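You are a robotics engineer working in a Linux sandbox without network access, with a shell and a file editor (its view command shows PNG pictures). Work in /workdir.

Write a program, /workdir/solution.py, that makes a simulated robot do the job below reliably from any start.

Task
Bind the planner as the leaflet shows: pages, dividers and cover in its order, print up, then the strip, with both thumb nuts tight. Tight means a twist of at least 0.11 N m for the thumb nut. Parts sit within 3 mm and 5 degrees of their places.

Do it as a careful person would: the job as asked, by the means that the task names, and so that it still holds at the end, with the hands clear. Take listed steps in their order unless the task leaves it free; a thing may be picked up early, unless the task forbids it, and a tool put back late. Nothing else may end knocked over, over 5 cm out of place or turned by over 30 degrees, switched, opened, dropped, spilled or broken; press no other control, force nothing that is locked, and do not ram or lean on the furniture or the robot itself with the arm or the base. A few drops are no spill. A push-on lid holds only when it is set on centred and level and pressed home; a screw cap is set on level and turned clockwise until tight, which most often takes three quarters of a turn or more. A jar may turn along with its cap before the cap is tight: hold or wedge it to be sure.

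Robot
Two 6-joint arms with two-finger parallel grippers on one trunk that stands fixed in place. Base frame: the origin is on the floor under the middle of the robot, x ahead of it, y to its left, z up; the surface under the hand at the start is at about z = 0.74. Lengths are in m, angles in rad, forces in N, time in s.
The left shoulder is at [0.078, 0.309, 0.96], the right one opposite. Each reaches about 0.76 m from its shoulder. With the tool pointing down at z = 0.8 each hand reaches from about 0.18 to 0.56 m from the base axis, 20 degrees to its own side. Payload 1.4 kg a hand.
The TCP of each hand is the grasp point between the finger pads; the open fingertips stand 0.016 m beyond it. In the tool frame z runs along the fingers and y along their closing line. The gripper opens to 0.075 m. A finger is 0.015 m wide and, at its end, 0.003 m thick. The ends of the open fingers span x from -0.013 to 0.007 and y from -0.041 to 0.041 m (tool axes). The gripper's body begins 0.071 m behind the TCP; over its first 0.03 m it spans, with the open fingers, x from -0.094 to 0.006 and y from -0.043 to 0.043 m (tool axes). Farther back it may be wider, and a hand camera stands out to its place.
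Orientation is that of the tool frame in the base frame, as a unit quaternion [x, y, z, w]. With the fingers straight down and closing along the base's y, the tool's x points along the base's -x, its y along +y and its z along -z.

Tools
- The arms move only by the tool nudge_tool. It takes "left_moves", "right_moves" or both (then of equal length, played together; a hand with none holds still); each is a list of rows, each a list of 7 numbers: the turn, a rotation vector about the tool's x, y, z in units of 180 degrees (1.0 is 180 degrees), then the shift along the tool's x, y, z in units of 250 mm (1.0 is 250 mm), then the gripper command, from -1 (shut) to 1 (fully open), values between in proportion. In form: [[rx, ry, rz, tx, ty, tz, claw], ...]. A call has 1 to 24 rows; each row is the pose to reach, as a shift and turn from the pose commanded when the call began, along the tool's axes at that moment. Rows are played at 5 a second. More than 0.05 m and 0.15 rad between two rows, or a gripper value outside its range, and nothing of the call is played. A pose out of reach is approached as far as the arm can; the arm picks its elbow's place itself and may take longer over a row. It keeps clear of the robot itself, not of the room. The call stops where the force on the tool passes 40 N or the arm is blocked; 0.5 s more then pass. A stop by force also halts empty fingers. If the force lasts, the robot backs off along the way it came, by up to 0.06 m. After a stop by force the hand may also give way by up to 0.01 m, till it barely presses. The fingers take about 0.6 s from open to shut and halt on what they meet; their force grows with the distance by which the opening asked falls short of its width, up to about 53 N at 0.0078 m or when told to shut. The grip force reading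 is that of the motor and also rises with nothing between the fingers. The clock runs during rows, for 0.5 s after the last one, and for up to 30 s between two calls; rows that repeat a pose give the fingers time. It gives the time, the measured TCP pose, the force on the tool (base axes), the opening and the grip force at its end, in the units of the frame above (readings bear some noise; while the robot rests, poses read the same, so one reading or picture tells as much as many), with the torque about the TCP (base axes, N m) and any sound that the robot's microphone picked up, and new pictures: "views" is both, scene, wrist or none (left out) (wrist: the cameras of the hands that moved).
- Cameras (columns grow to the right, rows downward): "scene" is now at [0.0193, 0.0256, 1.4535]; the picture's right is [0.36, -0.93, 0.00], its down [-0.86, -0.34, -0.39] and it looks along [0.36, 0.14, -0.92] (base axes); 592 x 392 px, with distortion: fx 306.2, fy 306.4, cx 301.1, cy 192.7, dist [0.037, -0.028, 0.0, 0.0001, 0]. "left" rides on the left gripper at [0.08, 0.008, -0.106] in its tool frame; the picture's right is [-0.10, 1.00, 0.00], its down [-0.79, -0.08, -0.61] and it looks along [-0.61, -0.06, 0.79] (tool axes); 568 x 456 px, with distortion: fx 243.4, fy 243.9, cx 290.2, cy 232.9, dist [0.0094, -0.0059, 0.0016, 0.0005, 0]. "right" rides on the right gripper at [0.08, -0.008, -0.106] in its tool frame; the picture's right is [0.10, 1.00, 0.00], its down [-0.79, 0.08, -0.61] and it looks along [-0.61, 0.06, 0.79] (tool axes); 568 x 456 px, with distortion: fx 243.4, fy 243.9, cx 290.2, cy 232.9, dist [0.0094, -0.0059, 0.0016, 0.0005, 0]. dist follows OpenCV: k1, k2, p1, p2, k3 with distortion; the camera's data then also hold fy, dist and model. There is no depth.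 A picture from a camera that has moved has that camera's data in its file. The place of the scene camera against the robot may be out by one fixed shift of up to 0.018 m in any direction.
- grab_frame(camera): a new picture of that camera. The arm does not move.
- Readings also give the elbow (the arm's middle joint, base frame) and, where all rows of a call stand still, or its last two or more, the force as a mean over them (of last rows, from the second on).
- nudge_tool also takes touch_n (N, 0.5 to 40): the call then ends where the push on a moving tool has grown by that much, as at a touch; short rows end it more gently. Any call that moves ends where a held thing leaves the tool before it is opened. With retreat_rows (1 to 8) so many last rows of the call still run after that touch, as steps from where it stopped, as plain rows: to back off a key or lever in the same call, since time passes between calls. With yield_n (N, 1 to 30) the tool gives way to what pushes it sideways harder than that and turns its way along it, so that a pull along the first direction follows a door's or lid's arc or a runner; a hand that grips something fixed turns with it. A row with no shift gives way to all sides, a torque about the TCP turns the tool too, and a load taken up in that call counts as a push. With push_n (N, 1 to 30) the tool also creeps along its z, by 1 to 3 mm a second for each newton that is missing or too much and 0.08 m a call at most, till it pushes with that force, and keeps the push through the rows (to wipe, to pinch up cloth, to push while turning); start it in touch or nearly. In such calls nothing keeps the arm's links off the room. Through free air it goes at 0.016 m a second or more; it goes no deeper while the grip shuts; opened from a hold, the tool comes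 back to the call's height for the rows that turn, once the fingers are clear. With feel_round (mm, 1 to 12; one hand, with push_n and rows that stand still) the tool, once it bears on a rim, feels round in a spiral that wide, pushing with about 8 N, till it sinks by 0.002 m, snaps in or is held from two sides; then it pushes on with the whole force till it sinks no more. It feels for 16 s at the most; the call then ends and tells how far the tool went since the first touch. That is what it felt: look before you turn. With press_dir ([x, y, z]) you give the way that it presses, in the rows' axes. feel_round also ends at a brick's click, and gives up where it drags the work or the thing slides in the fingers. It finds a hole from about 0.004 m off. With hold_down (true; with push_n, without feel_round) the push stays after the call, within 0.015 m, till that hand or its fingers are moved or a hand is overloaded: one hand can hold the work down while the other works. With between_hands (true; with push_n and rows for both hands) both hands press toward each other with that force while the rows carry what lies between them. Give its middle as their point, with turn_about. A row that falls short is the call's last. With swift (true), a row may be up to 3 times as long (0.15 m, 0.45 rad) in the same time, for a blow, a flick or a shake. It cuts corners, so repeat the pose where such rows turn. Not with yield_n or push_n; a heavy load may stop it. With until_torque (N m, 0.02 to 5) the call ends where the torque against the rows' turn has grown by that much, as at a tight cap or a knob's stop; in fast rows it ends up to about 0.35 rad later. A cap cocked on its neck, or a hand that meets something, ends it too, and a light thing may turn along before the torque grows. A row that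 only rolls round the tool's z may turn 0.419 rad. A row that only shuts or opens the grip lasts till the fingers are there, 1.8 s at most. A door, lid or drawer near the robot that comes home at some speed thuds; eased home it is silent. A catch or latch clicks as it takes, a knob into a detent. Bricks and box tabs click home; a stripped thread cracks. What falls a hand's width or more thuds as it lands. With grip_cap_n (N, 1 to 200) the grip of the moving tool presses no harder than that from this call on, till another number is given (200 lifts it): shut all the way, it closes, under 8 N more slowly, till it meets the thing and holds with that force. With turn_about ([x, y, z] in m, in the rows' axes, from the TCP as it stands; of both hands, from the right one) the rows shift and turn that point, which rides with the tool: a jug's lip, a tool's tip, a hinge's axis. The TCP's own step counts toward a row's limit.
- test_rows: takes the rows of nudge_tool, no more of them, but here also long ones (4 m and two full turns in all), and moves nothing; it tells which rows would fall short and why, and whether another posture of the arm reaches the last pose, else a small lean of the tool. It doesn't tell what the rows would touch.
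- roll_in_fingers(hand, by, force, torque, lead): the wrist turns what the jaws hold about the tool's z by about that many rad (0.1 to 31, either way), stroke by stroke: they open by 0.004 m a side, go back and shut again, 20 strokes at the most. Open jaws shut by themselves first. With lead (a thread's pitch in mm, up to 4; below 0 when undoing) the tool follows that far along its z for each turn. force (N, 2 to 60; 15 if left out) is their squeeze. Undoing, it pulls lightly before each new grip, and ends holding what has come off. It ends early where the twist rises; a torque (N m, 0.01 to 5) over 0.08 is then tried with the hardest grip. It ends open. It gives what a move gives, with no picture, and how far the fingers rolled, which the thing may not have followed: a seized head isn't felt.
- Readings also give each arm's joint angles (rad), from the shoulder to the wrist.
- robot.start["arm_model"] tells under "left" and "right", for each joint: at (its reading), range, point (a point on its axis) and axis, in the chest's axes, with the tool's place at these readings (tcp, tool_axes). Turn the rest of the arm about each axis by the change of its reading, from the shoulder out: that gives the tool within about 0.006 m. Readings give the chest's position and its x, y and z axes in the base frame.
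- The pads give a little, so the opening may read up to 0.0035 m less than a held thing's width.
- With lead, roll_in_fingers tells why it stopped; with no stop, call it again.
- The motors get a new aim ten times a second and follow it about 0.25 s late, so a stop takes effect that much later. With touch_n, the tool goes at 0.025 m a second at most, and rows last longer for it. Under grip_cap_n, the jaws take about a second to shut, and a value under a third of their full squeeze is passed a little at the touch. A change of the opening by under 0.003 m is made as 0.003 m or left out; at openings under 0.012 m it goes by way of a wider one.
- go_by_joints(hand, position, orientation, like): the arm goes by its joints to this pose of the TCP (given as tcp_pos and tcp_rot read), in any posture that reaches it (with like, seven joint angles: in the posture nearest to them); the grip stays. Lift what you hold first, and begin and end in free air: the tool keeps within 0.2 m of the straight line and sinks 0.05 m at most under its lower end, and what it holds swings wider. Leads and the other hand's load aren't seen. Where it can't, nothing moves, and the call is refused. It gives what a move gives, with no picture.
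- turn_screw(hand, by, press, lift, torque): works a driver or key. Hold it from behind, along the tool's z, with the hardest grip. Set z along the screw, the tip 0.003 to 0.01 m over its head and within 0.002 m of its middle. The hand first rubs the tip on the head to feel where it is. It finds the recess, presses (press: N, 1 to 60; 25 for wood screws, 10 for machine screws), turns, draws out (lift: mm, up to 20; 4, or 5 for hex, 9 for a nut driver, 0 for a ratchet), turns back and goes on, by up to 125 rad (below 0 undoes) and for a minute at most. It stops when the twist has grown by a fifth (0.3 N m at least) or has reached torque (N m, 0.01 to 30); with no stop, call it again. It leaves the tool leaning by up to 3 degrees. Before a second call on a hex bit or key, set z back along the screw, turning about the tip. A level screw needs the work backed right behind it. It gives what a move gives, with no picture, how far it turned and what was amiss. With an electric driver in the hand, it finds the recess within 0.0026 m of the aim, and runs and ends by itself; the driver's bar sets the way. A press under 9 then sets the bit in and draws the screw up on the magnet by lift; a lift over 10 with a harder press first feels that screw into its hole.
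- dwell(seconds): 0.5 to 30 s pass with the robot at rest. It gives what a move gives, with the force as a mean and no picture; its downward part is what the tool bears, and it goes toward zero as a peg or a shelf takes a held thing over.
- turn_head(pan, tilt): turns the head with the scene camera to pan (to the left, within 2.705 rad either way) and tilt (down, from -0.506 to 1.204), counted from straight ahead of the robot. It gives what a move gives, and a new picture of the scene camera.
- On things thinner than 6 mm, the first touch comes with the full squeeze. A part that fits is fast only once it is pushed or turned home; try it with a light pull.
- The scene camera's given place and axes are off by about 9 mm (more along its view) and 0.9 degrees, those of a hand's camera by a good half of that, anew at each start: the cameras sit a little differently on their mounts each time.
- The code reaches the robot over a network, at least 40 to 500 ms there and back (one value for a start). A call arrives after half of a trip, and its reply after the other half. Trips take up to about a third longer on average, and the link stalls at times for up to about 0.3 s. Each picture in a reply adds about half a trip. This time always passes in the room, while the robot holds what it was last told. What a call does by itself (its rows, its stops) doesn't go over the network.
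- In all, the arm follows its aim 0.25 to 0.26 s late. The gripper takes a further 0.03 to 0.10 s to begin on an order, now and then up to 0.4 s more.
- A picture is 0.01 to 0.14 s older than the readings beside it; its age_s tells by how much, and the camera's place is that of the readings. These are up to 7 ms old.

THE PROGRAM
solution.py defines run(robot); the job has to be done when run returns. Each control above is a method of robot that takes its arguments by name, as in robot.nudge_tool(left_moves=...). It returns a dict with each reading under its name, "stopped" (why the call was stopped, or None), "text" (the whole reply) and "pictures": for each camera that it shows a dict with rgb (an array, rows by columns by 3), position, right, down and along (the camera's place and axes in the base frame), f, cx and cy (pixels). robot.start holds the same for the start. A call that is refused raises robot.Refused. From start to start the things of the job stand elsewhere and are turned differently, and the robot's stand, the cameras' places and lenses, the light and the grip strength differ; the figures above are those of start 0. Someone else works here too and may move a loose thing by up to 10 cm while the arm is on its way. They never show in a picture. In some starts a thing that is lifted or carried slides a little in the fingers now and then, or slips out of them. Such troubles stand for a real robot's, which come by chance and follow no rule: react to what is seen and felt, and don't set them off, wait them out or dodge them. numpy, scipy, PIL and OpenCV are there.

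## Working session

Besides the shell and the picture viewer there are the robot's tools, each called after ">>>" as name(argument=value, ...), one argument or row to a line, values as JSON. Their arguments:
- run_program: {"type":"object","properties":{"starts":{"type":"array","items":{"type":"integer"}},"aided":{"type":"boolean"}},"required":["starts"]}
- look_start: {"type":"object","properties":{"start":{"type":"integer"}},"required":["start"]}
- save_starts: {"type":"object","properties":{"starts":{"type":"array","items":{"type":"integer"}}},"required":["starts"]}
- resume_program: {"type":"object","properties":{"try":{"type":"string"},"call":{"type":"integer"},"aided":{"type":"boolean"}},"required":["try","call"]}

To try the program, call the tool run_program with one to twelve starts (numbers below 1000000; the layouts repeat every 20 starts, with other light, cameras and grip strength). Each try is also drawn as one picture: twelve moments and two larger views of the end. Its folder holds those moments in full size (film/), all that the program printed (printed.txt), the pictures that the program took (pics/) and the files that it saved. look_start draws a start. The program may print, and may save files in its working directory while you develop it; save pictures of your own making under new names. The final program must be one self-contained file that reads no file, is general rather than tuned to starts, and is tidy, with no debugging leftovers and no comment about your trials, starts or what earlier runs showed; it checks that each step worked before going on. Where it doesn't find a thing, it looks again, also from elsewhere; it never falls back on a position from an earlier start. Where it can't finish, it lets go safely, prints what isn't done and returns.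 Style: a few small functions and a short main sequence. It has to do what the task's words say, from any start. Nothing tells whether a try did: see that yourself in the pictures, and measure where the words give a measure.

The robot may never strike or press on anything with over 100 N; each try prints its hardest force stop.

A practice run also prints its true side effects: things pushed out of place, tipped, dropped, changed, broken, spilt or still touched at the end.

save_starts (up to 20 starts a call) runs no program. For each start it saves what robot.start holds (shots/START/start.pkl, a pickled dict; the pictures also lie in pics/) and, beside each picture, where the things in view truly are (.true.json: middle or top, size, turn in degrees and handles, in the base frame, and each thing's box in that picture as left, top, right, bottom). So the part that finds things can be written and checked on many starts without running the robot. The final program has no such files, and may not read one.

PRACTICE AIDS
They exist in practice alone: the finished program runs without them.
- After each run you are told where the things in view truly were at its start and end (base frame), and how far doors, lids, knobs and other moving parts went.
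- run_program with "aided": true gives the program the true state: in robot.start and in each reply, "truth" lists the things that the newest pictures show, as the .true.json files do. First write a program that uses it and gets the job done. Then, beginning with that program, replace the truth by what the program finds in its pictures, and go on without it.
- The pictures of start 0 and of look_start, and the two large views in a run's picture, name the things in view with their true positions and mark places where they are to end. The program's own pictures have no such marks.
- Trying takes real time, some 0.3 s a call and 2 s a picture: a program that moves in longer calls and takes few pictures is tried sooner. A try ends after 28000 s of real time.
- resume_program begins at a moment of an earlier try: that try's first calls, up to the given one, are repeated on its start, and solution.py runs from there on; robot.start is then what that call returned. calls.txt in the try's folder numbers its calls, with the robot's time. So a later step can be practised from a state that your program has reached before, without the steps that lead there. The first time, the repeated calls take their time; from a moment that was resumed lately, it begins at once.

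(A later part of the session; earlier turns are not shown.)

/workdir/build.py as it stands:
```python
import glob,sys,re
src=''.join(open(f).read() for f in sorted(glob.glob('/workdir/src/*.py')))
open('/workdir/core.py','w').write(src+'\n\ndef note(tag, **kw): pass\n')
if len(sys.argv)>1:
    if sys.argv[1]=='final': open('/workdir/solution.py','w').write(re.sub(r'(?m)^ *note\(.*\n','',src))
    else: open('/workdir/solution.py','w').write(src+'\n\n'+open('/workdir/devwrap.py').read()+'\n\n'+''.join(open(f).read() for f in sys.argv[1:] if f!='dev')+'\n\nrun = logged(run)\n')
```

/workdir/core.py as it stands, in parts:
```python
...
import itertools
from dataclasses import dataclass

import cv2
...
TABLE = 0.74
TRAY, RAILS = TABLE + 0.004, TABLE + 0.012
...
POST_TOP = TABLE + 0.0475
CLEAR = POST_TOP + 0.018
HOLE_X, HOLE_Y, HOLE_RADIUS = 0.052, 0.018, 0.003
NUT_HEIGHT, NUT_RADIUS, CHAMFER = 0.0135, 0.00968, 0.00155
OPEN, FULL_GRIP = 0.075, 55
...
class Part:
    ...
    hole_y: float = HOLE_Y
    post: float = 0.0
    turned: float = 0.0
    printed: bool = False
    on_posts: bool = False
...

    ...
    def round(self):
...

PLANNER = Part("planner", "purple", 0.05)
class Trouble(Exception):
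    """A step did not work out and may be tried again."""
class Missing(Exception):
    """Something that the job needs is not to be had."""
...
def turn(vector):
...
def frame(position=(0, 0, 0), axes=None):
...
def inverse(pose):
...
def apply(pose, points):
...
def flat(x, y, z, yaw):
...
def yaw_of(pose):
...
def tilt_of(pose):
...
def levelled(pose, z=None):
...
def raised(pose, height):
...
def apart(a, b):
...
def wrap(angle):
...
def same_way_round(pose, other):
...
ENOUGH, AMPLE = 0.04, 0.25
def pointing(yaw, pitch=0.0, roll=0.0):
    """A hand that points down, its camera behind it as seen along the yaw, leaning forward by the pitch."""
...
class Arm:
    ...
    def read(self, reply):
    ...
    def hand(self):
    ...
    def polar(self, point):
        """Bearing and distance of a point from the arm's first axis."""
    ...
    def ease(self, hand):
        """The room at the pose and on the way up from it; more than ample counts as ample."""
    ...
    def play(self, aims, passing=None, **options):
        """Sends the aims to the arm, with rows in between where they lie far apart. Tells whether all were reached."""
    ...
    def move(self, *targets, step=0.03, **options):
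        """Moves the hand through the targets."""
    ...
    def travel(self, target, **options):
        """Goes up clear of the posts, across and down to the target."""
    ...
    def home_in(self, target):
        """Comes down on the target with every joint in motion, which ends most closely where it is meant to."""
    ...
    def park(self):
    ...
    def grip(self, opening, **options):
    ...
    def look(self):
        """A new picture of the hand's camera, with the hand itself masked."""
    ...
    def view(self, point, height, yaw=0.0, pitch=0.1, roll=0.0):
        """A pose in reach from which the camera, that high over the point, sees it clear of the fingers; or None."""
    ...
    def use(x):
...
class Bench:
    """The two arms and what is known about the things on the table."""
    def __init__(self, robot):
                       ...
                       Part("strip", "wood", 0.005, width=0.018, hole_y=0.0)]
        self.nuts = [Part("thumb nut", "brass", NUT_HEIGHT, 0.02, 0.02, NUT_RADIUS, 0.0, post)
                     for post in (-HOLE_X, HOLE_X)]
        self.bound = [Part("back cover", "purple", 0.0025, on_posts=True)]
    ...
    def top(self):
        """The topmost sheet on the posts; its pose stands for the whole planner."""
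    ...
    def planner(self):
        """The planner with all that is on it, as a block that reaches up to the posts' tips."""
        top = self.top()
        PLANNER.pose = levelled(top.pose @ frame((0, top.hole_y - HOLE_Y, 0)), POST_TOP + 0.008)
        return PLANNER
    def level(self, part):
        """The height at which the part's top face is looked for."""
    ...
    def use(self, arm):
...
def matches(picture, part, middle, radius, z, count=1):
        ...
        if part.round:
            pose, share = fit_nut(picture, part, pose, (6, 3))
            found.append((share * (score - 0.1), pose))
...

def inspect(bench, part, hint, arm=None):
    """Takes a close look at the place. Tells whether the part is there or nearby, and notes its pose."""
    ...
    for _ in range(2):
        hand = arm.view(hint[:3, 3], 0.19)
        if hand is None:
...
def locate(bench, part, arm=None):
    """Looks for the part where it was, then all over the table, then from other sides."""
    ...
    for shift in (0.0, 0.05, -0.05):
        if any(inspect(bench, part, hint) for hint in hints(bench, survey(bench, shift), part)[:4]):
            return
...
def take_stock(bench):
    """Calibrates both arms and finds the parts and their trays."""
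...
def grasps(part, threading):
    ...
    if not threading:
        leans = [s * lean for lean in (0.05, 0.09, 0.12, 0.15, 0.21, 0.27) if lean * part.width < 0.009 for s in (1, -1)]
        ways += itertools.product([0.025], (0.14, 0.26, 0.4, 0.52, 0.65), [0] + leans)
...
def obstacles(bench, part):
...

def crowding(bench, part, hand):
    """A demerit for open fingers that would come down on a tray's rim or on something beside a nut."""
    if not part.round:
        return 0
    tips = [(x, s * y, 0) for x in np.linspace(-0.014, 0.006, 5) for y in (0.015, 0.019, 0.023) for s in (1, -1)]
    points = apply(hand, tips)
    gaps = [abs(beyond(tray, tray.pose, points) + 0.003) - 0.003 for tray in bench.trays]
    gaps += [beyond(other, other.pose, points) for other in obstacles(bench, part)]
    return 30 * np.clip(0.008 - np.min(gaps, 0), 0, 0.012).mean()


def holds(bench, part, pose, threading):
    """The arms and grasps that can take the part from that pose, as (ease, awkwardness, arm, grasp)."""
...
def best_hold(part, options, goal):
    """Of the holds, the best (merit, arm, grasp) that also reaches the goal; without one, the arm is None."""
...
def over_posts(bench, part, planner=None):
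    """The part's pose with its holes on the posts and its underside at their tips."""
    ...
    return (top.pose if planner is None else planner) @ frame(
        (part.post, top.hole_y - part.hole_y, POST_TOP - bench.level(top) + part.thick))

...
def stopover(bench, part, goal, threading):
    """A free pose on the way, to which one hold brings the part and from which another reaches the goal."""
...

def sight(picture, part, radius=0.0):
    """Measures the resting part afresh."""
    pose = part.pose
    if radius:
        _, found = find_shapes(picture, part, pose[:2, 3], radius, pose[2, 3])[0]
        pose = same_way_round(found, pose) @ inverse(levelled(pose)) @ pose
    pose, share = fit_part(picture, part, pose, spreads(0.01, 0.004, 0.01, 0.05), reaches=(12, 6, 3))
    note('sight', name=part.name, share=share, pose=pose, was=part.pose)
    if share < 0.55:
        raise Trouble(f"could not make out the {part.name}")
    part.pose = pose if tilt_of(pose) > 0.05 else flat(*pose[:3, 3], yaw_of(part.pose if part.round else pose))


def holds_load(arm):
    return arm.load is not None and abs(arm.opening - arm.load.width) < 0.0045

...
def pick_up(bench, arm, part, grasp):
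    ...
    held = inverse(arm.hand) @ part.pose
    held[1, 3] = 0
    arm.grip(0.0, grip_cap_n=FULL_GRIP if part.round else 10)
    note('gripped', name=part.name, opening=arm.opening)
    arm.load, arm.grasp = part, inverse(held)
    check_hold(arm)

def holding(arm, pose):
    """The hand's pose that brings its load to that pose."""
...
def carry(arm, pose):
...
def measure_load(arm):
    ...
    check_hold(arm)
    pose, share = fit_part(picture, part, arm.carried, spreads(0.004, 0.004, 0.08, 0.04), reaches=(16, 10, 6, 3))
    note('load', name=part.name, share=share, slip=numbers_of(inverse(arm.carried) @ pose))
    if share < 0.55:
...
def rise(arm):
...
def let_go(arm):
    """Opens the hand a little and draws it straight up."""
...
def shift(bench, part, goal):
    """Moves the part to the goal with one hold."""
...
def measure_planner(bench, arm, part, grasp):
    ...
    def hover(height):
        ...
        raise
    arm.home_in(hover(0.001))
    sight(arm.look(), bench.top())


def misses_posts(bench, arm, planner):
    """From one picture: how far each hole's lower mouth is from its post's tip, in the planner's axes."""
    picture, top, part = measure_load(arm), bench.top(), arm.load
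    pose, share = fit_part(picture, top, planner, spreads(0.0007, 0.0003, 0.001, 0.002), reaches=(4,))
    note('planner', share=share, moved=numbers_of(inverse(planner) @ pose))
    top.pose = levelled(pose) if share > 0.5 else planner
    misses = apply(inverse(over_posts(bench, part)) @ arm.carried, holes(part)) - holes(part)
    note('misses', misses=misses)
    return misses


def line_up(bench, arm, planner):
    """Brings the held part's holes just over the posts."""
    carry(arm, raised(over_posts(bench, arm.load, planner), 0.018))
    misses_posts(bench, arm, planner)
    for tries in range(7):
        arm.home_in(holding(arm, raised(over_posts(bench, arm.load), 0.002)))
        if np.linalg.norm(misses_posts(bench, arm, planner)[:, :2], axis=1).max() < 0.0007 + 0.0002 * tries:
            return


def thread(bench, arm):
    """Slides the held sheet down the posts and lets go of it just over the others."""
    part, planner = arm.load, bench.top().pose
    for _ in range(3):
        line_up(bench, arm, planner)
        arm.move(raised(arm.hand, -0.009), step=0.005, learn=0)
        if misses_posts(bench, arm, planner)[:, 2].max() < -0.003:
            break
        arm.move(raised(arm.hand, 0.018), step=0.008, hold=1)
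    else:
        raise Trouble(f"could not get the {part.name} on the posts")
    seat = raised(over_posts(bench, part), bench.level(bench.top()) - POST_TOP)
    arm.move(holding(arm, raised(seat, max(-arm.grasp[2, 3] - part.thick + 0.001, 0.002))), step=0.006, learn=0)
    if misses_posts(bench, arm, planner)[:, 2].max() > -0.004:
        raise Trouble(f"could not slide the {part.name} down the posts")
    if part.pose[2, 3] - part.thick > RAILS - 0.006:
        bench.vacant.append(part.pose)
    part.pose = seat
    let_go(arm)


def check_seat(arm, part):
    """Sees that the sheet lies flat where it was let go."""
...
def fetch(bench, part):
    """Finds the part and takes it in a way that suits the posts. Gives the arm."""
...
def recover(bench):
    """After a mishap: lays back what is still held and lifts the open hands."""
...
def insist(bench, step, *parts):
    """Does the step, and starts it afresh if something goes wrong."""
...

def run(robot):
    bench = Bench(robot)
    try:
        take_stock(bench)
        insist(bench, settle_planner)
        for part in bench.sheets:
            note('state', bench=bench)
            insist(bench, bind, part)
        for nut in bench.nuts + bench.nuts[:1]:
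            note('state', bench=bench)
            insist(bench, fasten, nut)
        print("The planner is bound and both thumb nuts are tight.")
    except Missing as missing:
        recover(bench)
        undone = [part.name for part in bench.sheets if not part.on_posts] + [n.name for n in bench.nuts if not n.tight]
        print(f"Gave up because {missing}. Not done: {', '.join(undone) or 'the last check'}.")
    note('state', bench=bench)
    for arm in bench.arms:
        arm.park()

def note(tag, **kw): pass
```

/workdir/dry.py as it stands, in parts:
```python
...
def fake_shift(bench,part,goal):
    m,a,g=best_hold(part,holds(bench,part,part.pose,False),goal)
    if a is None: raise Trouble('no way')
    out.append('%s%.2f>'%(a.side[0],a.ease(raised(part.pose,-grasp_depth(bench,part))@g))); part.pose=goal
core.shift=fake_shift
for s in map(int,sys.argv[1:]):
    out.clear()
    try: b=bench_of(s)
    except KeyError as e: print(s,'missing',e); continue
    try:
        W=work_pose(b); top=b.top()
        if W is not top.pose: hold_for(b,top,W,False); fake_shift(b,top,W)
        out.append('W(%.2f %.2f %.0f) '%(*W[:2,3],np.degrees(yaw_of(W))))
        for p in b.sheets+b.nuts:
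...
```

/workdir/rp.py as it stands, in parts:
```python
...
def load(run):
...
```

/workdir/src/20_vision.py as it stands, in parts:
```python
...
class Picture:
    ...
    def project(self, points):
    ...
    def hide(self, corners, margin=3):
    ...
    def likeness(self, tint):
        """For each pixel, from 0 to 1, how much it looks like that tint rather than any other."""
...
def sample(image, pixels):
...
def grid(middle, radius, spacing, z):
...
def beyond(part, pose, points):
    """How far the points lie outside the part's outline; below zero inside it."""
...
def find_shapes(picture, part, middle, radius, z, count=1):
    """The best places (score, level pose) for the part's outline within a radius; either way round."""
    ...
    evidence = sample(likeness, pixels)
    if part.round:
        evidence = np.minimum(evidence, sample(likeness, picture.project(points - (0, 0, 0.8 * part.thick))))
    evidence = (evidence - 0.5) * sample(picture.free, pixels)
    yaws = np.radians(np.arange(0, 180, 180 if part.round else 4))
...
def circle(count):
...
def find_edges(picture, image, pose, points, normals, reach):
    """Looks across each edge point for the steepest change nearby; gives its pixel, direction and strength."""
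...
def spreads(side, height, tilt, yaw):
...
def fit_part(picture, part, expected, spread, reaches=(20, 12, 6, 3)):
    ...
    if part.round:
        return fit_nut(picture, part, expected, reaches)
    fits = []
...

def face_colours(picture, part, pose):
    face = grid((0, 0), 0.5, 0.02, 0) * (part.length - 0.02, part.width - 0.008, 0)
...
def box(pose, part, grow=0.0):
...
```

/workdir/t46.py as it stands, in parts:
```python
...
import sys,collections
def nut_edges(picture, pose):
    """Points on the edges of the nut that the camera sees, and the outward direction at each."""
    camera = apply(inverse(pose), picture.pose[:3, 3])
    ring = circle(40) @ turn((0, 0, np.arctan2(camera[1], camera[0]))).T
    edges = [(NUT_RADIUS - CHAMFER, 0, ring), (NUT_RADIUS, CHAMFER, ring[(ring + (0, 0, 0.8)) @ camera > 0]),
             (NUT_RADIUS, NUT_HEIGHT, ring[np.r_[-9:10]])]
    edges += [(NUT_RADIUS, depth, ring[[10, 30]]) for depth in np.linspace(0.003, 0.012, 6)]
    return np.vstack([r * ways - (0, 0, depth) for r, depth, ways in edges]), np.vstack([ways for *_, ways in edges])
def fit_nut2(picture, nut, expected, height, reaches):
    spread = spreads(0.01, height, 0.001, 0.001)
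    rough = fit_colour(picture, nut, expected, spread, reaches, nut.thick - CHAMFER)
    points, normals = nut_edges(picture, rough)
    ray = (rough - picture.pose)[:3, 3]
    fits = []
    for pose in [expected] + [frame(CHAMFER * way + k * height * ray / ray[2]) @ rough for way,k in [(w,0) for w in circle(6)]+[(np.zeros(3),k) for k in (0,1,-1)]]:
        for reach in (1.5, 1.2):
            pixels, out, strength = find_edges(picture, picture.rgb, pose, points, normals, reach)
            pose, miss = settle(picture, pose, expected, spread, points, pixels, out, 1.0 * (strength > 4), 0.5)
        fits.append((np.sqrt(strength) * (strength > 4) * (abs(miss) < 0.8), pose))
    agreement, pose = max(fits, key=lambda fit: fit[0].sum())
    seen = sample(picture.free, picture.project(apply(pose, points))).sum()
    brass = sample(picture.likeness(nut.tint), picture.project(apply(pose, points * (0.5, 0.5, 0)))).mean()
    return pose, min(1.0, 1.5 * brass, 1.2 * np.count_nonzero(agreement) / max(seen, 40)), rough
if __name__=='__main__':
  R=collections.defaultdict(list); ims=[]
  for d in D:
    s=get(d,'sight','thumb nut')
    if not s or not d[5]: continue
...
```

View /workdir/v/b.png

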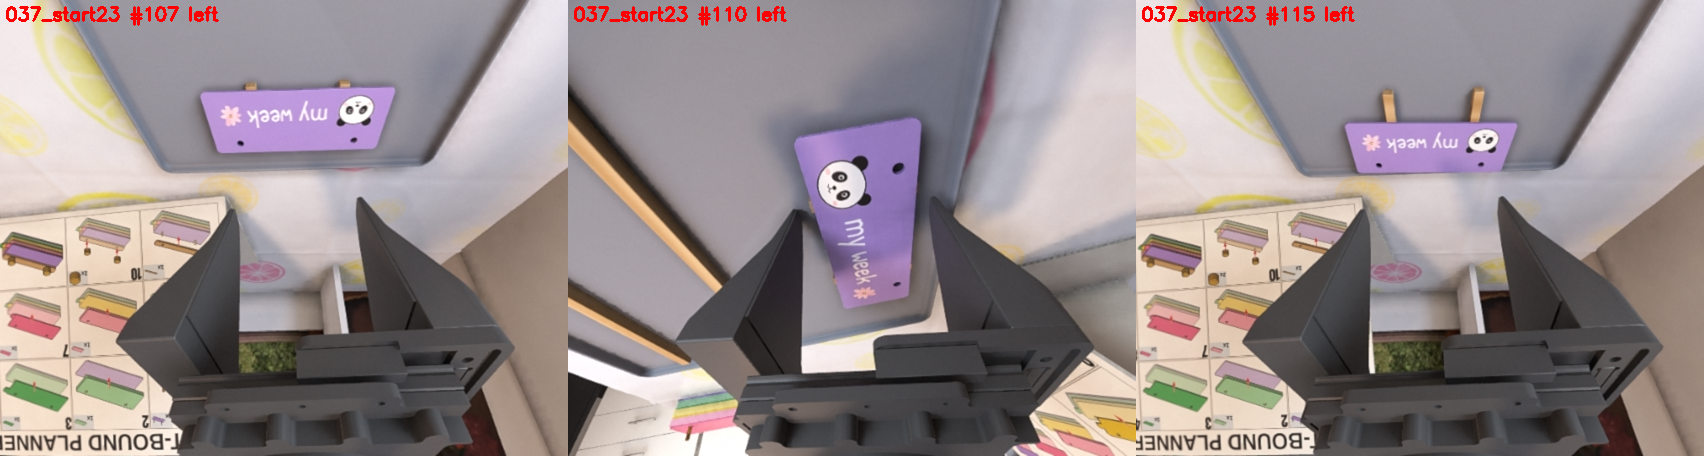

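```bash
cd /workdir; cat > p1.py <<'EOF'
import re
def sub(path, old, new, count=1):
    s=open(path).read()
    assert s.count(old)>=1, (path, old[:60])
    assert count!=1 or s.count(old)==1, ('many', path, old[:60])
    open(path,'w').write(s.replace(old,new))
def func(path, name, new):
    s=open(path).read()
    m=re.search(r'(?ms)^def %s\(.*?(?=^\S|\Z)'%name, s.replace('\ndef %s('%name,'\ndef %s('%name))
    start=s.index('def %s('%name) if s.startswith('def %s('%name) else s.index('\ndef %s('%name)+1
    rest=s[start+4:]
    m=re.search(r'\n\n\n\S', rest)
    end=start+4+(m.start()+1 if m else len(rest))
    open(path,'w').write(s[:start]+new.strip('\n')+'\n'+s[end:] if new.strip() else s[:start]+s[end+2:])
EOF
cat > p2.py <<'EOF'
from p1 import *
H,V,A,F,P,HA,N,M=['src/%s.py'%n for n in '10_head 20_vision 30_arm 40_find 50_plan 60_handle 70_nuts 80_main'.split()]
sub(H,'CLEAR = POST_TOP + 0.018','CLEAR = POST_TOP + 0.022')
sub(H,'    post: float = 0.0\n    turned: float = 0.0\n','    post: tuple = (0.0, 0.0)\n    misses: int = 0\n    turned: float = 0.0\n')
func(V,'fit_nut','''
def nut_edges(picture, pose):
    """Points on those edges of the nut that the camera sees, and the outward direction at each."""
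    camera = apply(inverse(pose), picture.pose[:3, 3])
    ring = circle(40) @ turn((0, 0, np.arctan2(camera[1], camera[0]))).T
    edges = [(NUT_RADIUS - CHAMFER, 0, ring), (NUT_RADIUS, CHAMFER, ring[(ring + (0, 0, 0.8)) @ camera > 0]),
             (NUT_RADIUS, NUT_HEIGHT, ring[np.r_[-9:10]])]
    edges += [(NUT_RADIUS, depth, ring[[10, 30]]) for depth in np.linspace(0.003, 0.012, 6)]
    return np.vstack([r * ways - (0, 0, depth) for r, depth, ways in edges]), np.vstack([ways for *_, ways in edges])


def fit_nut(picture, nut, expected, height, reaches):
    """Fits the upright nut to its patch of brass, then to its edges; its height may be off by about that much."""
    spread = spreads(0.01, height, 0.001, 0.001)
    rough = fit_colour(picture, nut, expected, spread, reaches, nut.thick - CHAMFER)
    (points, normals), ray = nut_edges(picture, rough), (rough - picture.pose)[:3, 3]
    shifts, fits = [*CHAMFER * circle(6), *np.outer((0, height, -height), ray / ray[2])], []
    for pose in [expected] + [frame(way) @ rough for way in shifts]:
        for reach in (1.5, 1.2):
            pixels, out, strength = find_edges(picture, picture.rgb, pose, points, normals, reach)
            pose, miss = settle(picture, pose, expected, spread, points, pixels, out, 1.0 * (strength > 4), 0.5)
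        fits.append((np.sqrt(strength) * (strength > 4) * (abs(miss) < 0.8), pose))
    agreement, pose = max(fits, key=lambda fit: fit[0].sum())
    seen = sample(picture.free, picture.project(apply(pose, points))).sum()
    brass = sample(picture.likeness(nut.tint), picture.project(apply(pose, points * (0.5, 0.5, 0)))).mean()
    return pose, min(1.0, 1.5 * brass, 1.2 * np.count_nonzero(agreement) / max(seen, 40))
''')
sub(V,'return fit_nut(picture, part, expected, reaches)','return fit_nut(picture, part, expected, spread[2], reaches)')
sub(V,'def face_colours(','''def fit_best(picture, part, guesses, spread, reaches=(12, 6, 3)):
    return max((fit_part(picture, part, guess, spread, reaches) for guess in guesses), key=lambda fit: fit[1])


def find_post(picture, strip, hole):
    """Where the post stands in the strip's hole, told by the dark spot that is its flat tip."""
    points = grid(hole, 0.008, 0.0002, 0.0075)
    light = np.log(sample(picture.rgb, picture.project(apply(strip.pose, points))).sum(2) + 20)
    light = np.minimum(light, np.median(light))
    spot = cv2.GaussianBlur(light, (0, 0), 12) - cv2.GaussianBlur(light, (0, 0), 4)
    spot *= np.exp(-(np.linalg.norm(points[..., :2] - hole, axis=2) / 0.0022) ** 6)
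    note('post', strength=spot.max(), off=points[np.unravel_index(spot.argmax(), spot.shape)][:2] - hole)
    return tuple(points[np.unravel_index(spot.argmax(), spot.shape)][:2] if spot.max() > 0.12 else hole)


def face_colours(''')
sub(F,'NUT_RADIUS, 0.0, post)\n                     for post in (-HOLE_X, HOLE_X)]','NUT_RADIUS, 0.0, (x, 0.0))\n                     for x in (-HOLE_X, HOLE_X)]')
sub(F,"as a block that reaches up to the posts' tips.","as a block that reaches up to the tops of the nuts.")
sub(F,'POST_TOP + 0.008)','POST_TOP + 0.011)')
sub(F,'fit_nut(picture, part, pose, (6, 3))','fit_nut(picture, part, pose, 0.003, (6, 3))')
sub(F,'def inspect(bench, part, hint, arm=None):','def inspect(bench, part, hint, arm=None, yaw=0.0):')
sub(F,'hand = arm.view(hint[:3, 3], 0.19)','hand = arm.view(hint[:3, 3], 0.19, yaw)')
sub(F,'any(inspect(bench, part, hint) for hint','any(inspect(bench, part, hint, yaw=16 * shift) for hint')
sub(P,'if lean * part.width < 0.009','if lean * part.width < 0.005')
func(P,'crowding','''
def crowding(bench, part, hand):
    """A demerit for open fingers that would come down on a tray's rim or on something beside a nut."""
    if not part.round:
        return 0
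    tips = np.array([(x, s * y, 0) for x in np.linspace(-0.014, 0.006, 5) for y in (0.015, 0.019, 0.023) for s in (1, -1)])
    low, high = apply(hand, tips), apply(hand, tips * (4, 1.5, 1) + (0.011, 0, 0))
    gaps = [abs(beyond(tray, tray.pose, low) + 0.003) - 0.003 for tray in bench.trays]
    gaps += [beyond(other, other.pose, high if other is PLANNER else low) for other in obstacles(bench, part)]
    return 30 * np.clip(0.008 - np.min(gaps, 0), 0, 0.012).mean()
''')
sub(P,'(part.post, top.hole_y - part.hole_y, POST_TOP','(part.post[0], part.post[1] + top.hole_y - part.hole_y, POST_TOP')

func(HA,'sight','''
def sight(picture, part, radius=0.0):
    """Measures the resting part afresh."""
    guesses = [part.pose]
    if radius:
        _, found = find_shapes(picture, part, part.pose[:2, 3], radius, part.pose[2, 3])[0]
        guesses.append(same_way_round(found, part.pose) @ inverse(levelled(part.pose)) @ part.pose)
    pose, share = fit_best(picture, part, guesses, spreads(0.01, 0.004, 0.01, 0.05))
    note('sight', name=part.name, share=share, pose=pose, was=part.pose)
    if share < 0.55:
        raise Trouble(f"could not make out the {part.name}")
    part.pose = pose if tilt_of(pose) > 0.05 else flat(*pose[:3, 3], yaw_of(part.pose if part.round else pose))
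''')
sub(HA,'abs(arm.opening - arm.load.width) < 0.0045','abs(arm.opening - arm.load.width + 0.001) < 0.002')
sub(HA,'''        if part.round:
            part.pose = raised(part.pose, arm.hand[2, 3] - (part.pose @ grasp)[2, 3] + part.thick + 0.002)
''','')
sub(HA,'''    held[1, 3] = 0
''','''    held[1, 3] = 0
    if part.round and tilt_of(grasp) < 0.01:
        ray = held[:3, 3] - arm.eye[:3, 3]
        held[[0, 2], 3] += (ray * (-NUT_SEAT - held[2, 3]) / ray[2])[[0, 2]]
''')
sub(HA,'''def sight(''','''NUT_SEAT = NUT_HEIGHT + 0.002
DODGES = [(0, 0), (1, 0), (-1, 0), (0.5, 0.9), (0.5, -0.9), (1.9, 0), (-0.5, 0.9), (-0.5, -0.9), (-1.9, 0)]


def sight(''')
sub(HA,'''    pose, share = fit_part(picture, part, arm.carried, spreads(0.004, 0.004, 0.08, 0.04), reaches=(16, 10, 6, 3))
''','''    spread = spreads(0.004, 0.0002 if part.round else 0.004, 0.08, 0.04)
    pose, share = fit_part(picture, part, arm.carried, spread, reaches=(16, 10, 6, 3))
''')
func(HA,'hold_for','''
def rake(bench, part):
    """Draws a sheet that lies too far away for any hold nearer, with the fingertips behind its far edge."""
    def behind(gap, z):
        far = np.sign(np.sin(arm.polar(part.pose[:3, 3])[0] - yaw_of(part.pose)))
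        edge = levelled(part.pose) @ flat(0, far * (part.width / 2 + gap), z, far * np.pi / 2)
        return edge @ pointing(0, pitch)

    arm = bench.use(min(bench.arms, key=lambda a: a.polar(part.pose[:3, 3])[1]))
    for pitch in (0.26, 0.4, 0.52, 0.65):
        if arm.ease(behind(0.011, 0)) > 2 * ENOUGH:
            break
    if part.round or arm.ease(behind(0.011, 0)) < 0:
        raise Missing(f"the {part.name} is out of reach")
    arm.claw = 0.05
    for height, radius in ((0.04, 0.03), (0.01, 0)):
        arm.travel(behind(0.011, height))
        sight(arm.look(), part, radius)
    arm.move(behind(0.011, -0.004), behind(-0.015, -0.004), step=0.008, learn=0)
    rise(arm)
    locate(bench, part, arm)


def hold_for(bench, part, goal, threading):
    """The arm and grasp that take the part to the goal, after bringing it within reach first if need be."""
    for _ in range(4):
        _, arm, grasp = best_hold(part, holds(bench, part, part.pose, threading), goal)
        if arm is not None:
            return arm, grasp
        if holds(bench, part, part.pose, False):
            shift(bench, part, stopover(bench, part, goal, threading))
        else:
            rake(bench, part)
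    raise Trouble(f"found no way to reach the {part.name}")
''')
sub(HA,'''    arm.home_in(hover(0.001))
    sight(arm.look(), bench.top())
''','''    arm.home_in(hover(0.001))
    picture = arm.look()
    sight(picture, bench.top())
    if part.round:
        part.post = find_post(picture, bench.top(), (np.copysign(HOLE_X, part.post[0]), 0.0))


def mark(bench, arm):
    """Where to bring the held part: over the posts, but a little to another side after each miss."""
    part = arm.load
    dodge = turn((0, 0, yaw_of(arm.hand @ pointing(0)))) @ (*DODGES[part.misses % len(DODGES)], 0)
    return frame(dodge * (0.0009 if part.round else 0.0016)) @ over_posts(bench, part)
''')
sub(HA,'misses = apply(inverse(over_posts(bench, part)) @ arm.carried','misses = apply(inverse(mark(bench, arm)) @ arm.carried')
func(HA,'line_up','''
def line_up(bench, arm, planner):
    """Brings the held part's holes just over the posts."""
    carry(arm, raised(over_posts(bench, arm.load, planner), 0.018))
    misses_posts(bench, arm, planner)
    for leeway in np.linspace(*(0.0004, 0.0013) if arm.load.round else (0.0007, 0.0019), 7):
        arm.home_in(holding(arm, raised(mark(bench, arm), 0.002)))
        if np.linalg.norm(misses_posts(bench, arm, planner)[:, :2], axis=1).max() < leeway:
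            return
''')
func(HA,'thread','''
def thread(bench, arm):
    """Slides the held sheet down the posts and lets go of it just over the others."""
    part, planner = arm.load, bench.top().pose
    for _ in range(4):
        line_up(bench, arm, planner)
        arm.move(raised(arm.hand, -0.009), step=0.005, learn=0)
        if misses_posts(bench, arm, planner)[:, 2].max() < -0.003:
            break
        part.misses += 1
        arm.move(raised(arm.hand, 0.018), step=0.008, hold=1)
    else:
        raise Trouble(f"could not get the {part.name} on the posts")
    way, short = POST_TOP - bench.level(bench.top()), max(-arm.grasp[2, 3] - part.thick + 0.001, 0.002)
    arm.move(holding(arm, raised(mark(bench, arm), short - way)), step=0.006, learn=0)
    if misses_posts(bench, arm, planner)[:, 2].max() > -0.004:
        raise Trouble(f"could not slide the {part.name} down the posts")
    if part.pose[2, 3] - part.thick > RAILS - 0.006:
        bench.vacant.append(part.pose)
    part.pose = raised(over_posts(bench, part), -way)
    let_go(arm)
''')
EOF
python3 p2.py && cat > src/70_nuts.py <<'EOF'


# ---------------------------------------------------------------- nuts

SINK, PITCH, GRIP_DEPTH = 0.0027, 0.0008, 0.011
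FREE_RUN = 2 * np.pi * (POST_TOP - SINK - TABLE - 0.040) / PITCH
RUN_DOWN, NIP_UP = dict(push_n=14, until_torque=0.1), dict(push_n=26, until_torque=0.24)


def on_post(bench, nut):
    """Where the nut sits on its post after the turns that it has had."""
    return raised(over_posts(bench, nut), -SINK - PITCH * min(nut.turned, FREE_RUN) / (2 * np.pi))


def stroke_for(bench, arm, spot, firm):
    """The hand's poses along the longest clockwise stroke in reach; in a firm one the fingertips stay over the strip."""
    def fits(hand):
        return arm.ease(hand) > ENOUGH and (not firm or abs(np.sin(yaw_of(hand) - yaw_of(bench.top().pose))) > 0.5)

    hands = [frame(spot) @ pointing(arm.polar(spot)[0] + roll) for roll in np.arange(1.7, -1.71, -0.1)]
    run = max((list(run) for fit, run in itertools.groupby(hands, fits) if fit), key=len, default=[])
    spare = max(0, len(run) - 11) // 2
    return run[spare:spare + 11] if firm else run


def twist(arm, nut, angle, effort, drag=(0, 0, 0)):
    """Turns the held nut on, pressing the planner to the table so that it stays. Tells whether the nut resisted."""
    arm.play([arm.aim] * 5, push_n=effort["push_n"])
    start = arm.hand
    if arm.move(frame(drag) @ start @ flat(0, 0, 0, angle), hold=0, **effort):
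        note('twisted', torque=arm.reply[arm.side + '_torque'][2], force=arm.reply[arm.side + '_finger_force'])
        arm.rest()
    nut.turned += (yaw_of(start) - yaw_of(arm.hand) + 1) % (2 * np.pi) - 1
    note('twist', angle=angle, turned=nut.turned, sunk=1e3 * (start - arm.hand)[2, 3], stopped=arm.stopped[:60])
    return "torque" in arm.stopped


def comes_off(bench, arm):
    """Draws the held nut a little up and across the strip. Tells whether the planner stays behind."""
    def see(*guesses):
        picture = arm.look()
        picture.hide(box(arm.carried, arm.load), 2)
        pose, share = fit_best(picture, strip, guesses, spreads(0.004, 0.004, 0.05, 0.1))
        return picture, apply(pose, (*arm.load.post, 0)), levelled(pose, strip.pose[2, 3]), share

    strip, start = bench.top(), arm.hand
    before, post, pose, _ = see(strip.pose)
    aside = raised(frame(0.012 * pose[:3, 1] * np.copysign(1, -start[:3, 0] @ pose[:3, 1])), 0.008)
    arm.move(raised(start, 0.008), aside @ start, step=0.005, learn=0)
    after, post_now, pose, share = see(pose, aside @ pose)
    stayed, hung = (np.linalg.norm(after.project(post_now) - picture.project(post)) for picture in (after, before))
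    note('pull', share=share, stayed=stayed, hung=hung)
    if share > 0.5 and stayed < hung:
        strip.pose = pose
        return True
    arm.move(raised(start, 0.004), start, step=0.005, learn=0)
    return False


def set_on(bench, arm):
    """Starts the held nut on its post's thread, makes sure that it has caught, and lets go."""
    nut = arm.load
    for _ in range(5):
        line_up(bench, arm, bench.top().pose)
        arm.move(raised(arm.hand, -0.006), step=0.004, learn=0)
        free = [wrap(yaw_of(arm.hand) - yaw_of(hand)) for hand in stroke_for(bench, arm, arm.hand[:3, 3], False)]
        nut.turned = 0.0
        twist(arm, nut, min(1.0, max(free + [0])), RUN_DOWN)
        if not comes_off(bench, arm):
            nut.on_posts, nut.pose = True, on_post(bench, nut)
            return let_go(arm)
        nut.misses += 1
    raise Trouble("could not start the thumb nut on its post")


def sits_on_post(bench, nut):
    """Finds the planner again, and sees whether the nut is on its post."""
    locate(bench, bench.top())
    seen = replace(nut, on_posts=True, pose=on_post(bench, nut))
    if inspect(bench, seen, seen.pose) and apart(seen.pose, on_post(bench, nut)) < 0.015:
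        nut.pose = seen.pose
        return True
    return False


def put_on(bench, nut):
    """Starts the nut on its post, unless it is there already."""
    nut.on_posts = (nut.on_posts or nut.misses > 0) and sits_on_post(bench, nut)
    if not nut.on_posts:
        set_on(bench, fetch(bench, nut))


def sight_nut(bench, arm, nut):
    """Measures the nut on its post, and with it the planner. Gives the angle by which that has swung clockwise."""
    def purple(pose):
        pixels = picture.project(apply(pose, grid((0, 0), 0.5, 0.04, -0.005) * (0.146, 0.034, 1) - (0, 0.028, 0)))
        return ((sample(picture.likeness("purple"), pixels) - 0.5) * sample(picture.free, pixels)).sum()

    picture, strip = arm.look(), bench.top()
    sight(picture, nut, 0.025)
    picture.hide(box(nut.pose, nut))
    yaw, middle = yaw_of(strip.pose), frame((-nut.post[0], -nut.post[1], 0))
    swung = [flat(*nut.pose[:2, 3], strip.pose[2, 3], yaw - swing) @ middle for swing in np.arange(-10, 31) * 0.04]
    pose, share = fit_best(picture, strip, (swung[10], max(swung, key=purple)), spreads(0.002, 0.001, 0.002, 0.1))
    note('strip', share=share, pose=pose, swing=wrap(yaw - yaw_of(pose)), rough=wrap(yaw - yaw_of(max(swung, key=purple))))
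    if share < 0.45:
        raise Trouble("could not make out the planner")
    strip.pose = levelled(pose, strip.pose[2, 3])
    return wrap(yaw - yaw_of(pose))


def plan_stroke(bench, arm, nut):
    """The hand's first pose, the angle and the effort for the nut's next stroke."""
    firm = nut.turned > FREE_RUN - 2.5
    hands = stroke_for(bench, arm, raised(nut.pose, -GRIP_DEPTH)[:3, 3], firm)
    if len(hands) < 6:
        raise Trouble("had no room to turn the thumb nut")
    return hands[0], min(0.1 * (len(hands) - 1), max(1.0, FREE_RUN - 1.5 - nut.turned)), NIP_UP if firm else RUN_DOWN


def stroke(bench, arm, nut, home):
    """Takes the nut afresh for one stroke, and steers the creeping planner back home. Tells whether it resisted."""
    start, angle, effort = plan_stroke(bench, arm, nut)
    for leeway in np.linspace(0.0022, 0.0046, 5):
        arm.home_in(frame(raised(nut.pose, -GRIP_DEPTH)[:3, 3], start[:3, :3]))
        sight(arm.look(), nut)
        miss = apply(inverse(arm.hand), nut.pose[:3, 3]) + (0, 0, GRIP_DEPTH)
        note('around', miss=miss)
        if abs(miss).max() < leeway:
            break
    else:
        raise Trouble("could not get the fingers round the thumb nut")
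    arm.grip(0.0, grip_cap_n=FULL_GRIP)
    if not spans(arm, nut):
        raise Trouble("missed the thumb nut")
    resisted = twist(arm, nut, angle, effort, np.clip(0.4 * (home - nut.pose)[:3, 3] * (1, 1, 0), -0.004, 0.004))
    let_go(arm)
    return resisted


def tighten(bench, nut):
    """Screws the nut down till it drags the pressed planner round with it, or resists again and again."""
    put_on(bench, nut)
    note('state', bench=bench)
    arm = max(bench.arms, key=lambda a: sum(len(stroke_for(bench, a, nut.pose[:3, 3], firm)) for firm in (False, True)))
    bench.use(arm).claw, home, stops = 0.045, nut.pose, 0
    for strokes in range(100):
        arm.travel(raised(plan_stroke(bench, arm, nut)[0], 0.02))
        swing, past = sight_nut(bench, arm, nut) * (strokes > 0), nut.turned - FREE_RUN
        nut.tight = swing > 0.12 and past > 1.5 or stops > 2 and past > 8
        if nut.tight or past > 45:
            return
        stops = (stops + 1) * stroke(bench, arm, nut, home)
        arm.claw = 0.045
EOF
cat > p3.py <<'EOF'
from p1 import *
H,V,A,F,P,HA,N,M=['src/%s.py'%n for n in '10_head 20_vision 30_arm 40_find 50_plan 60_handle 70_nuts 80_main'.split()]
sub(H,'import dataclass\n','import dataclass, replace\n')
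func(HA,'holds_load','''
def spans(arm, part):
    """Whether the shut fingers stand as far apart as the part is wide."""
    return abs(arm.opening + 0.001 - part.width) < 0.002


def holds_load(arm):
    return arm.load is not None and spans(arm, arm.load)
''')
func(M,'run','''
def run(robot):
    bench = Bench(robot)
    try:
        take_stock(bench)
        insist(bench, settle_planner)
        for step, parts in ((bind, bench.sheets), (put_on, bench.nuts), (tighten, bench.nuts)):
            for part in parts:
                note('state', bench=bench)
                insist(bench, step, part)
    except (Missing, robot.Refused) as reason:
        print(f"Giving up: {reason}.")
        recover(bench)
    note('state', bench=bench)
    for arm in bench.arms:
        arm.park()
    undone = [part.name for part in bench.sheets if not part.on_posts] + [nut.name for nut in bench.nuts if not nut.tight]
    print(f"Not done: {', '.join(undone)}." if undone else "The planner is bound and both thumb nuts are tight.")
''')
EOF
python3 p3.py; python3 build.py; python3 -c "import core"; sed -i 's/    m,a,g=best_hold(part,holds(bench,part,part.pose,False),goal)/&/' dry.py; cat >> dry.py <<'EOF'
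EOF
python3 - <<'EOF'
s=open('/workdir/dry.py').read()
s=s.replace("core.shift=fake_shift\n","""core.shift=fake_shift
def fake_rake(bench,part):
    arm=min(bench.arms, key=lambda a: a.polar(part.pose[:3, 3])[1])
    far = np.sign(np.sin(arm.polar(part.pose[:3, 3])[0] - yaw_of(part.pose)))
    edge = levelled(part.pose) @ flat(0, far * (part.width / 2 + .011), 0, far * np.pi / 2)
    out.append('RAKE'+str([round(arm.ease(edge@pointing(0,p)),2) for p in (.26,.4,.52,.65)]))
    part.pose=part.pose@frame((0,-far*.022,0))
core.rake=fake_rake
""")
open('/workdir/dry.py','w').write(s)
EOF
(python3 dry.py 0 2 4 6 8 10 12 14 16 18 > o1.txt 2>&1 &  python3 dry.py 1 3 5 7 9 11 13 15 17 19 > o2.txt 2>&1; wait); cat o1.txt o2.txt
```

```text
 0 l.25>r.25>W(.28 .15 -45) l.25 r.24 l.24 l.25 l.25 r.25 l.25 r.24 l.25>l.25 [29, 11] r.25>l.25 [35, 11] 
 2 l.25>W(.34 .07 30) l.23 r.25 l.25 l.25 l.25 r.25 l.25 r.25 r.25>l.25 [35, 11] r.25>l.25 [35, 11] 
 4 l.25>l.25>W(.43 .27 0) l.25 l.25 l.25 l.25 l.25 l.25 l.06>l.25 l.23>l.25 r.25>l.25 [35, 11] l.25>l.25 [35, 11] 
 6 l.25>l.25>W(.37 .16 15) l.25 r.25 l.25 l.25 l.25 l.25 l.11 r.25>l.25 l.19>l.25 [35, 11] l.25>l.25 [35, 11] 
 8 l.25>W(.32 .21 -105) l.25 l.23 l.25 l.25 l.25 l.25 l.25 r.25 r.25>l.25 [35, 11] l.25>l.25 [35, 11] 
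10 W(.39 .31 80) l.25 l.25 l.25 l.25 l.25 l.25 l.25 l.25 l.25>l.25 [35, 11] l.25>l.25 [35, 11] 
12 l.25>W(.29 .30 90) l.25 l.19 l.25 l.25 l.25 l.25 l.25 l.25 l.25>l.25 [35, 11] l.25>l.25 [35, 11] 
14 l.25>W(.36 .18 -120) l.25 l.10 l.25 l.25 l.25 l.25 l.15>l.25 r.25 l.25>l.25 [35, 11] l.25>l.25 [35, 11] 
16 l.25>W(.36 .20 75) l.25 r.20 l.25 l.25 l.25 l.25 l.25 r.25>l.25 l.19>l.25 [35, 11] r.23>l.25 [35, 11] 
18 l.25>r.25>W(.32 .10 15) l.25 r.25 l.25 l.25 l.25 r.25 l.25 r.24 l.25>l.25 [30, 11] r.25>l.25 [35, 11] 
 1 l.25>l.25>W(.38 .12 15) l.25 r.25 l.25 l.25 l.25 r.25 l.09 r.06 l.25>l.25 [35, 11] l.25>l.25 [35, 11] 
 3 r.25>W(.42 .07 0) l.25 r.25 l.25 r.25 l.25 r.25 RAKE[np.float64(-.08), np.float64(-.08), np.float64(.21), .25]l.06>l.25 r.25>r.24 l.25>l.25 [35, 11] r.18>l.18 [35, 11] 
 5 l.25>W(.36 .10 0) l.25 r.25 l.25 l.25 l.25 r.25 l.24 r.18 r.25>l.25 [35, 11] l.25>l.25 [35, 11] 
 7 l.25>l.25>W(.38 .24 0) l.25 l.25 l.25 l.25 l.25 l.25 l.25>l.25 l.24>l.25 l.25>l.25 [35, 11] l.25>l.25 [35, 11] 
 9 l.25>W(.33 .08 -45) l.25 r.25 l.25 l.25 l.25 r.25 l.25 r.25 r.25>l.25 [35, 11] r.25>r.07 [35, 11] 
11 l.25>W(.30 .09 -45) l.25 r.25 l.25 l.25 l.25 r.25 l.25 r.25 r.25>l.25 [34, 11] r.25>l.25 [35, 11] 
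13 l.25>W(.32 .31 90) l.25 l.25 l.25 l.25 l.25 l.25 l.24 l.25 l.25>l.25 [35, 11] l.25>l.25 [35, 11] 
15 l.25>W(.32 .13 60) l.25 r.25 l.25 l.25 l.25 r.25 l.25 r.23 l.25>l.25 [32, 11] r.25>l.25 [35, 11] 
17 l.25>W(.30 .19 -120) l.25 l.14 l.25 l.25 l.25 l.25 l.25 r.23 l.25>l.25 [35, 11] l.25>l.25 [35, 11] 
19 r.21>W(.30 .12 -45) l.25 r.25 l.25 l.25 l.25 r.25 l.25 r.25 l.25>l.25 [34, 11] r.25>l.25 [35, 11] 
```

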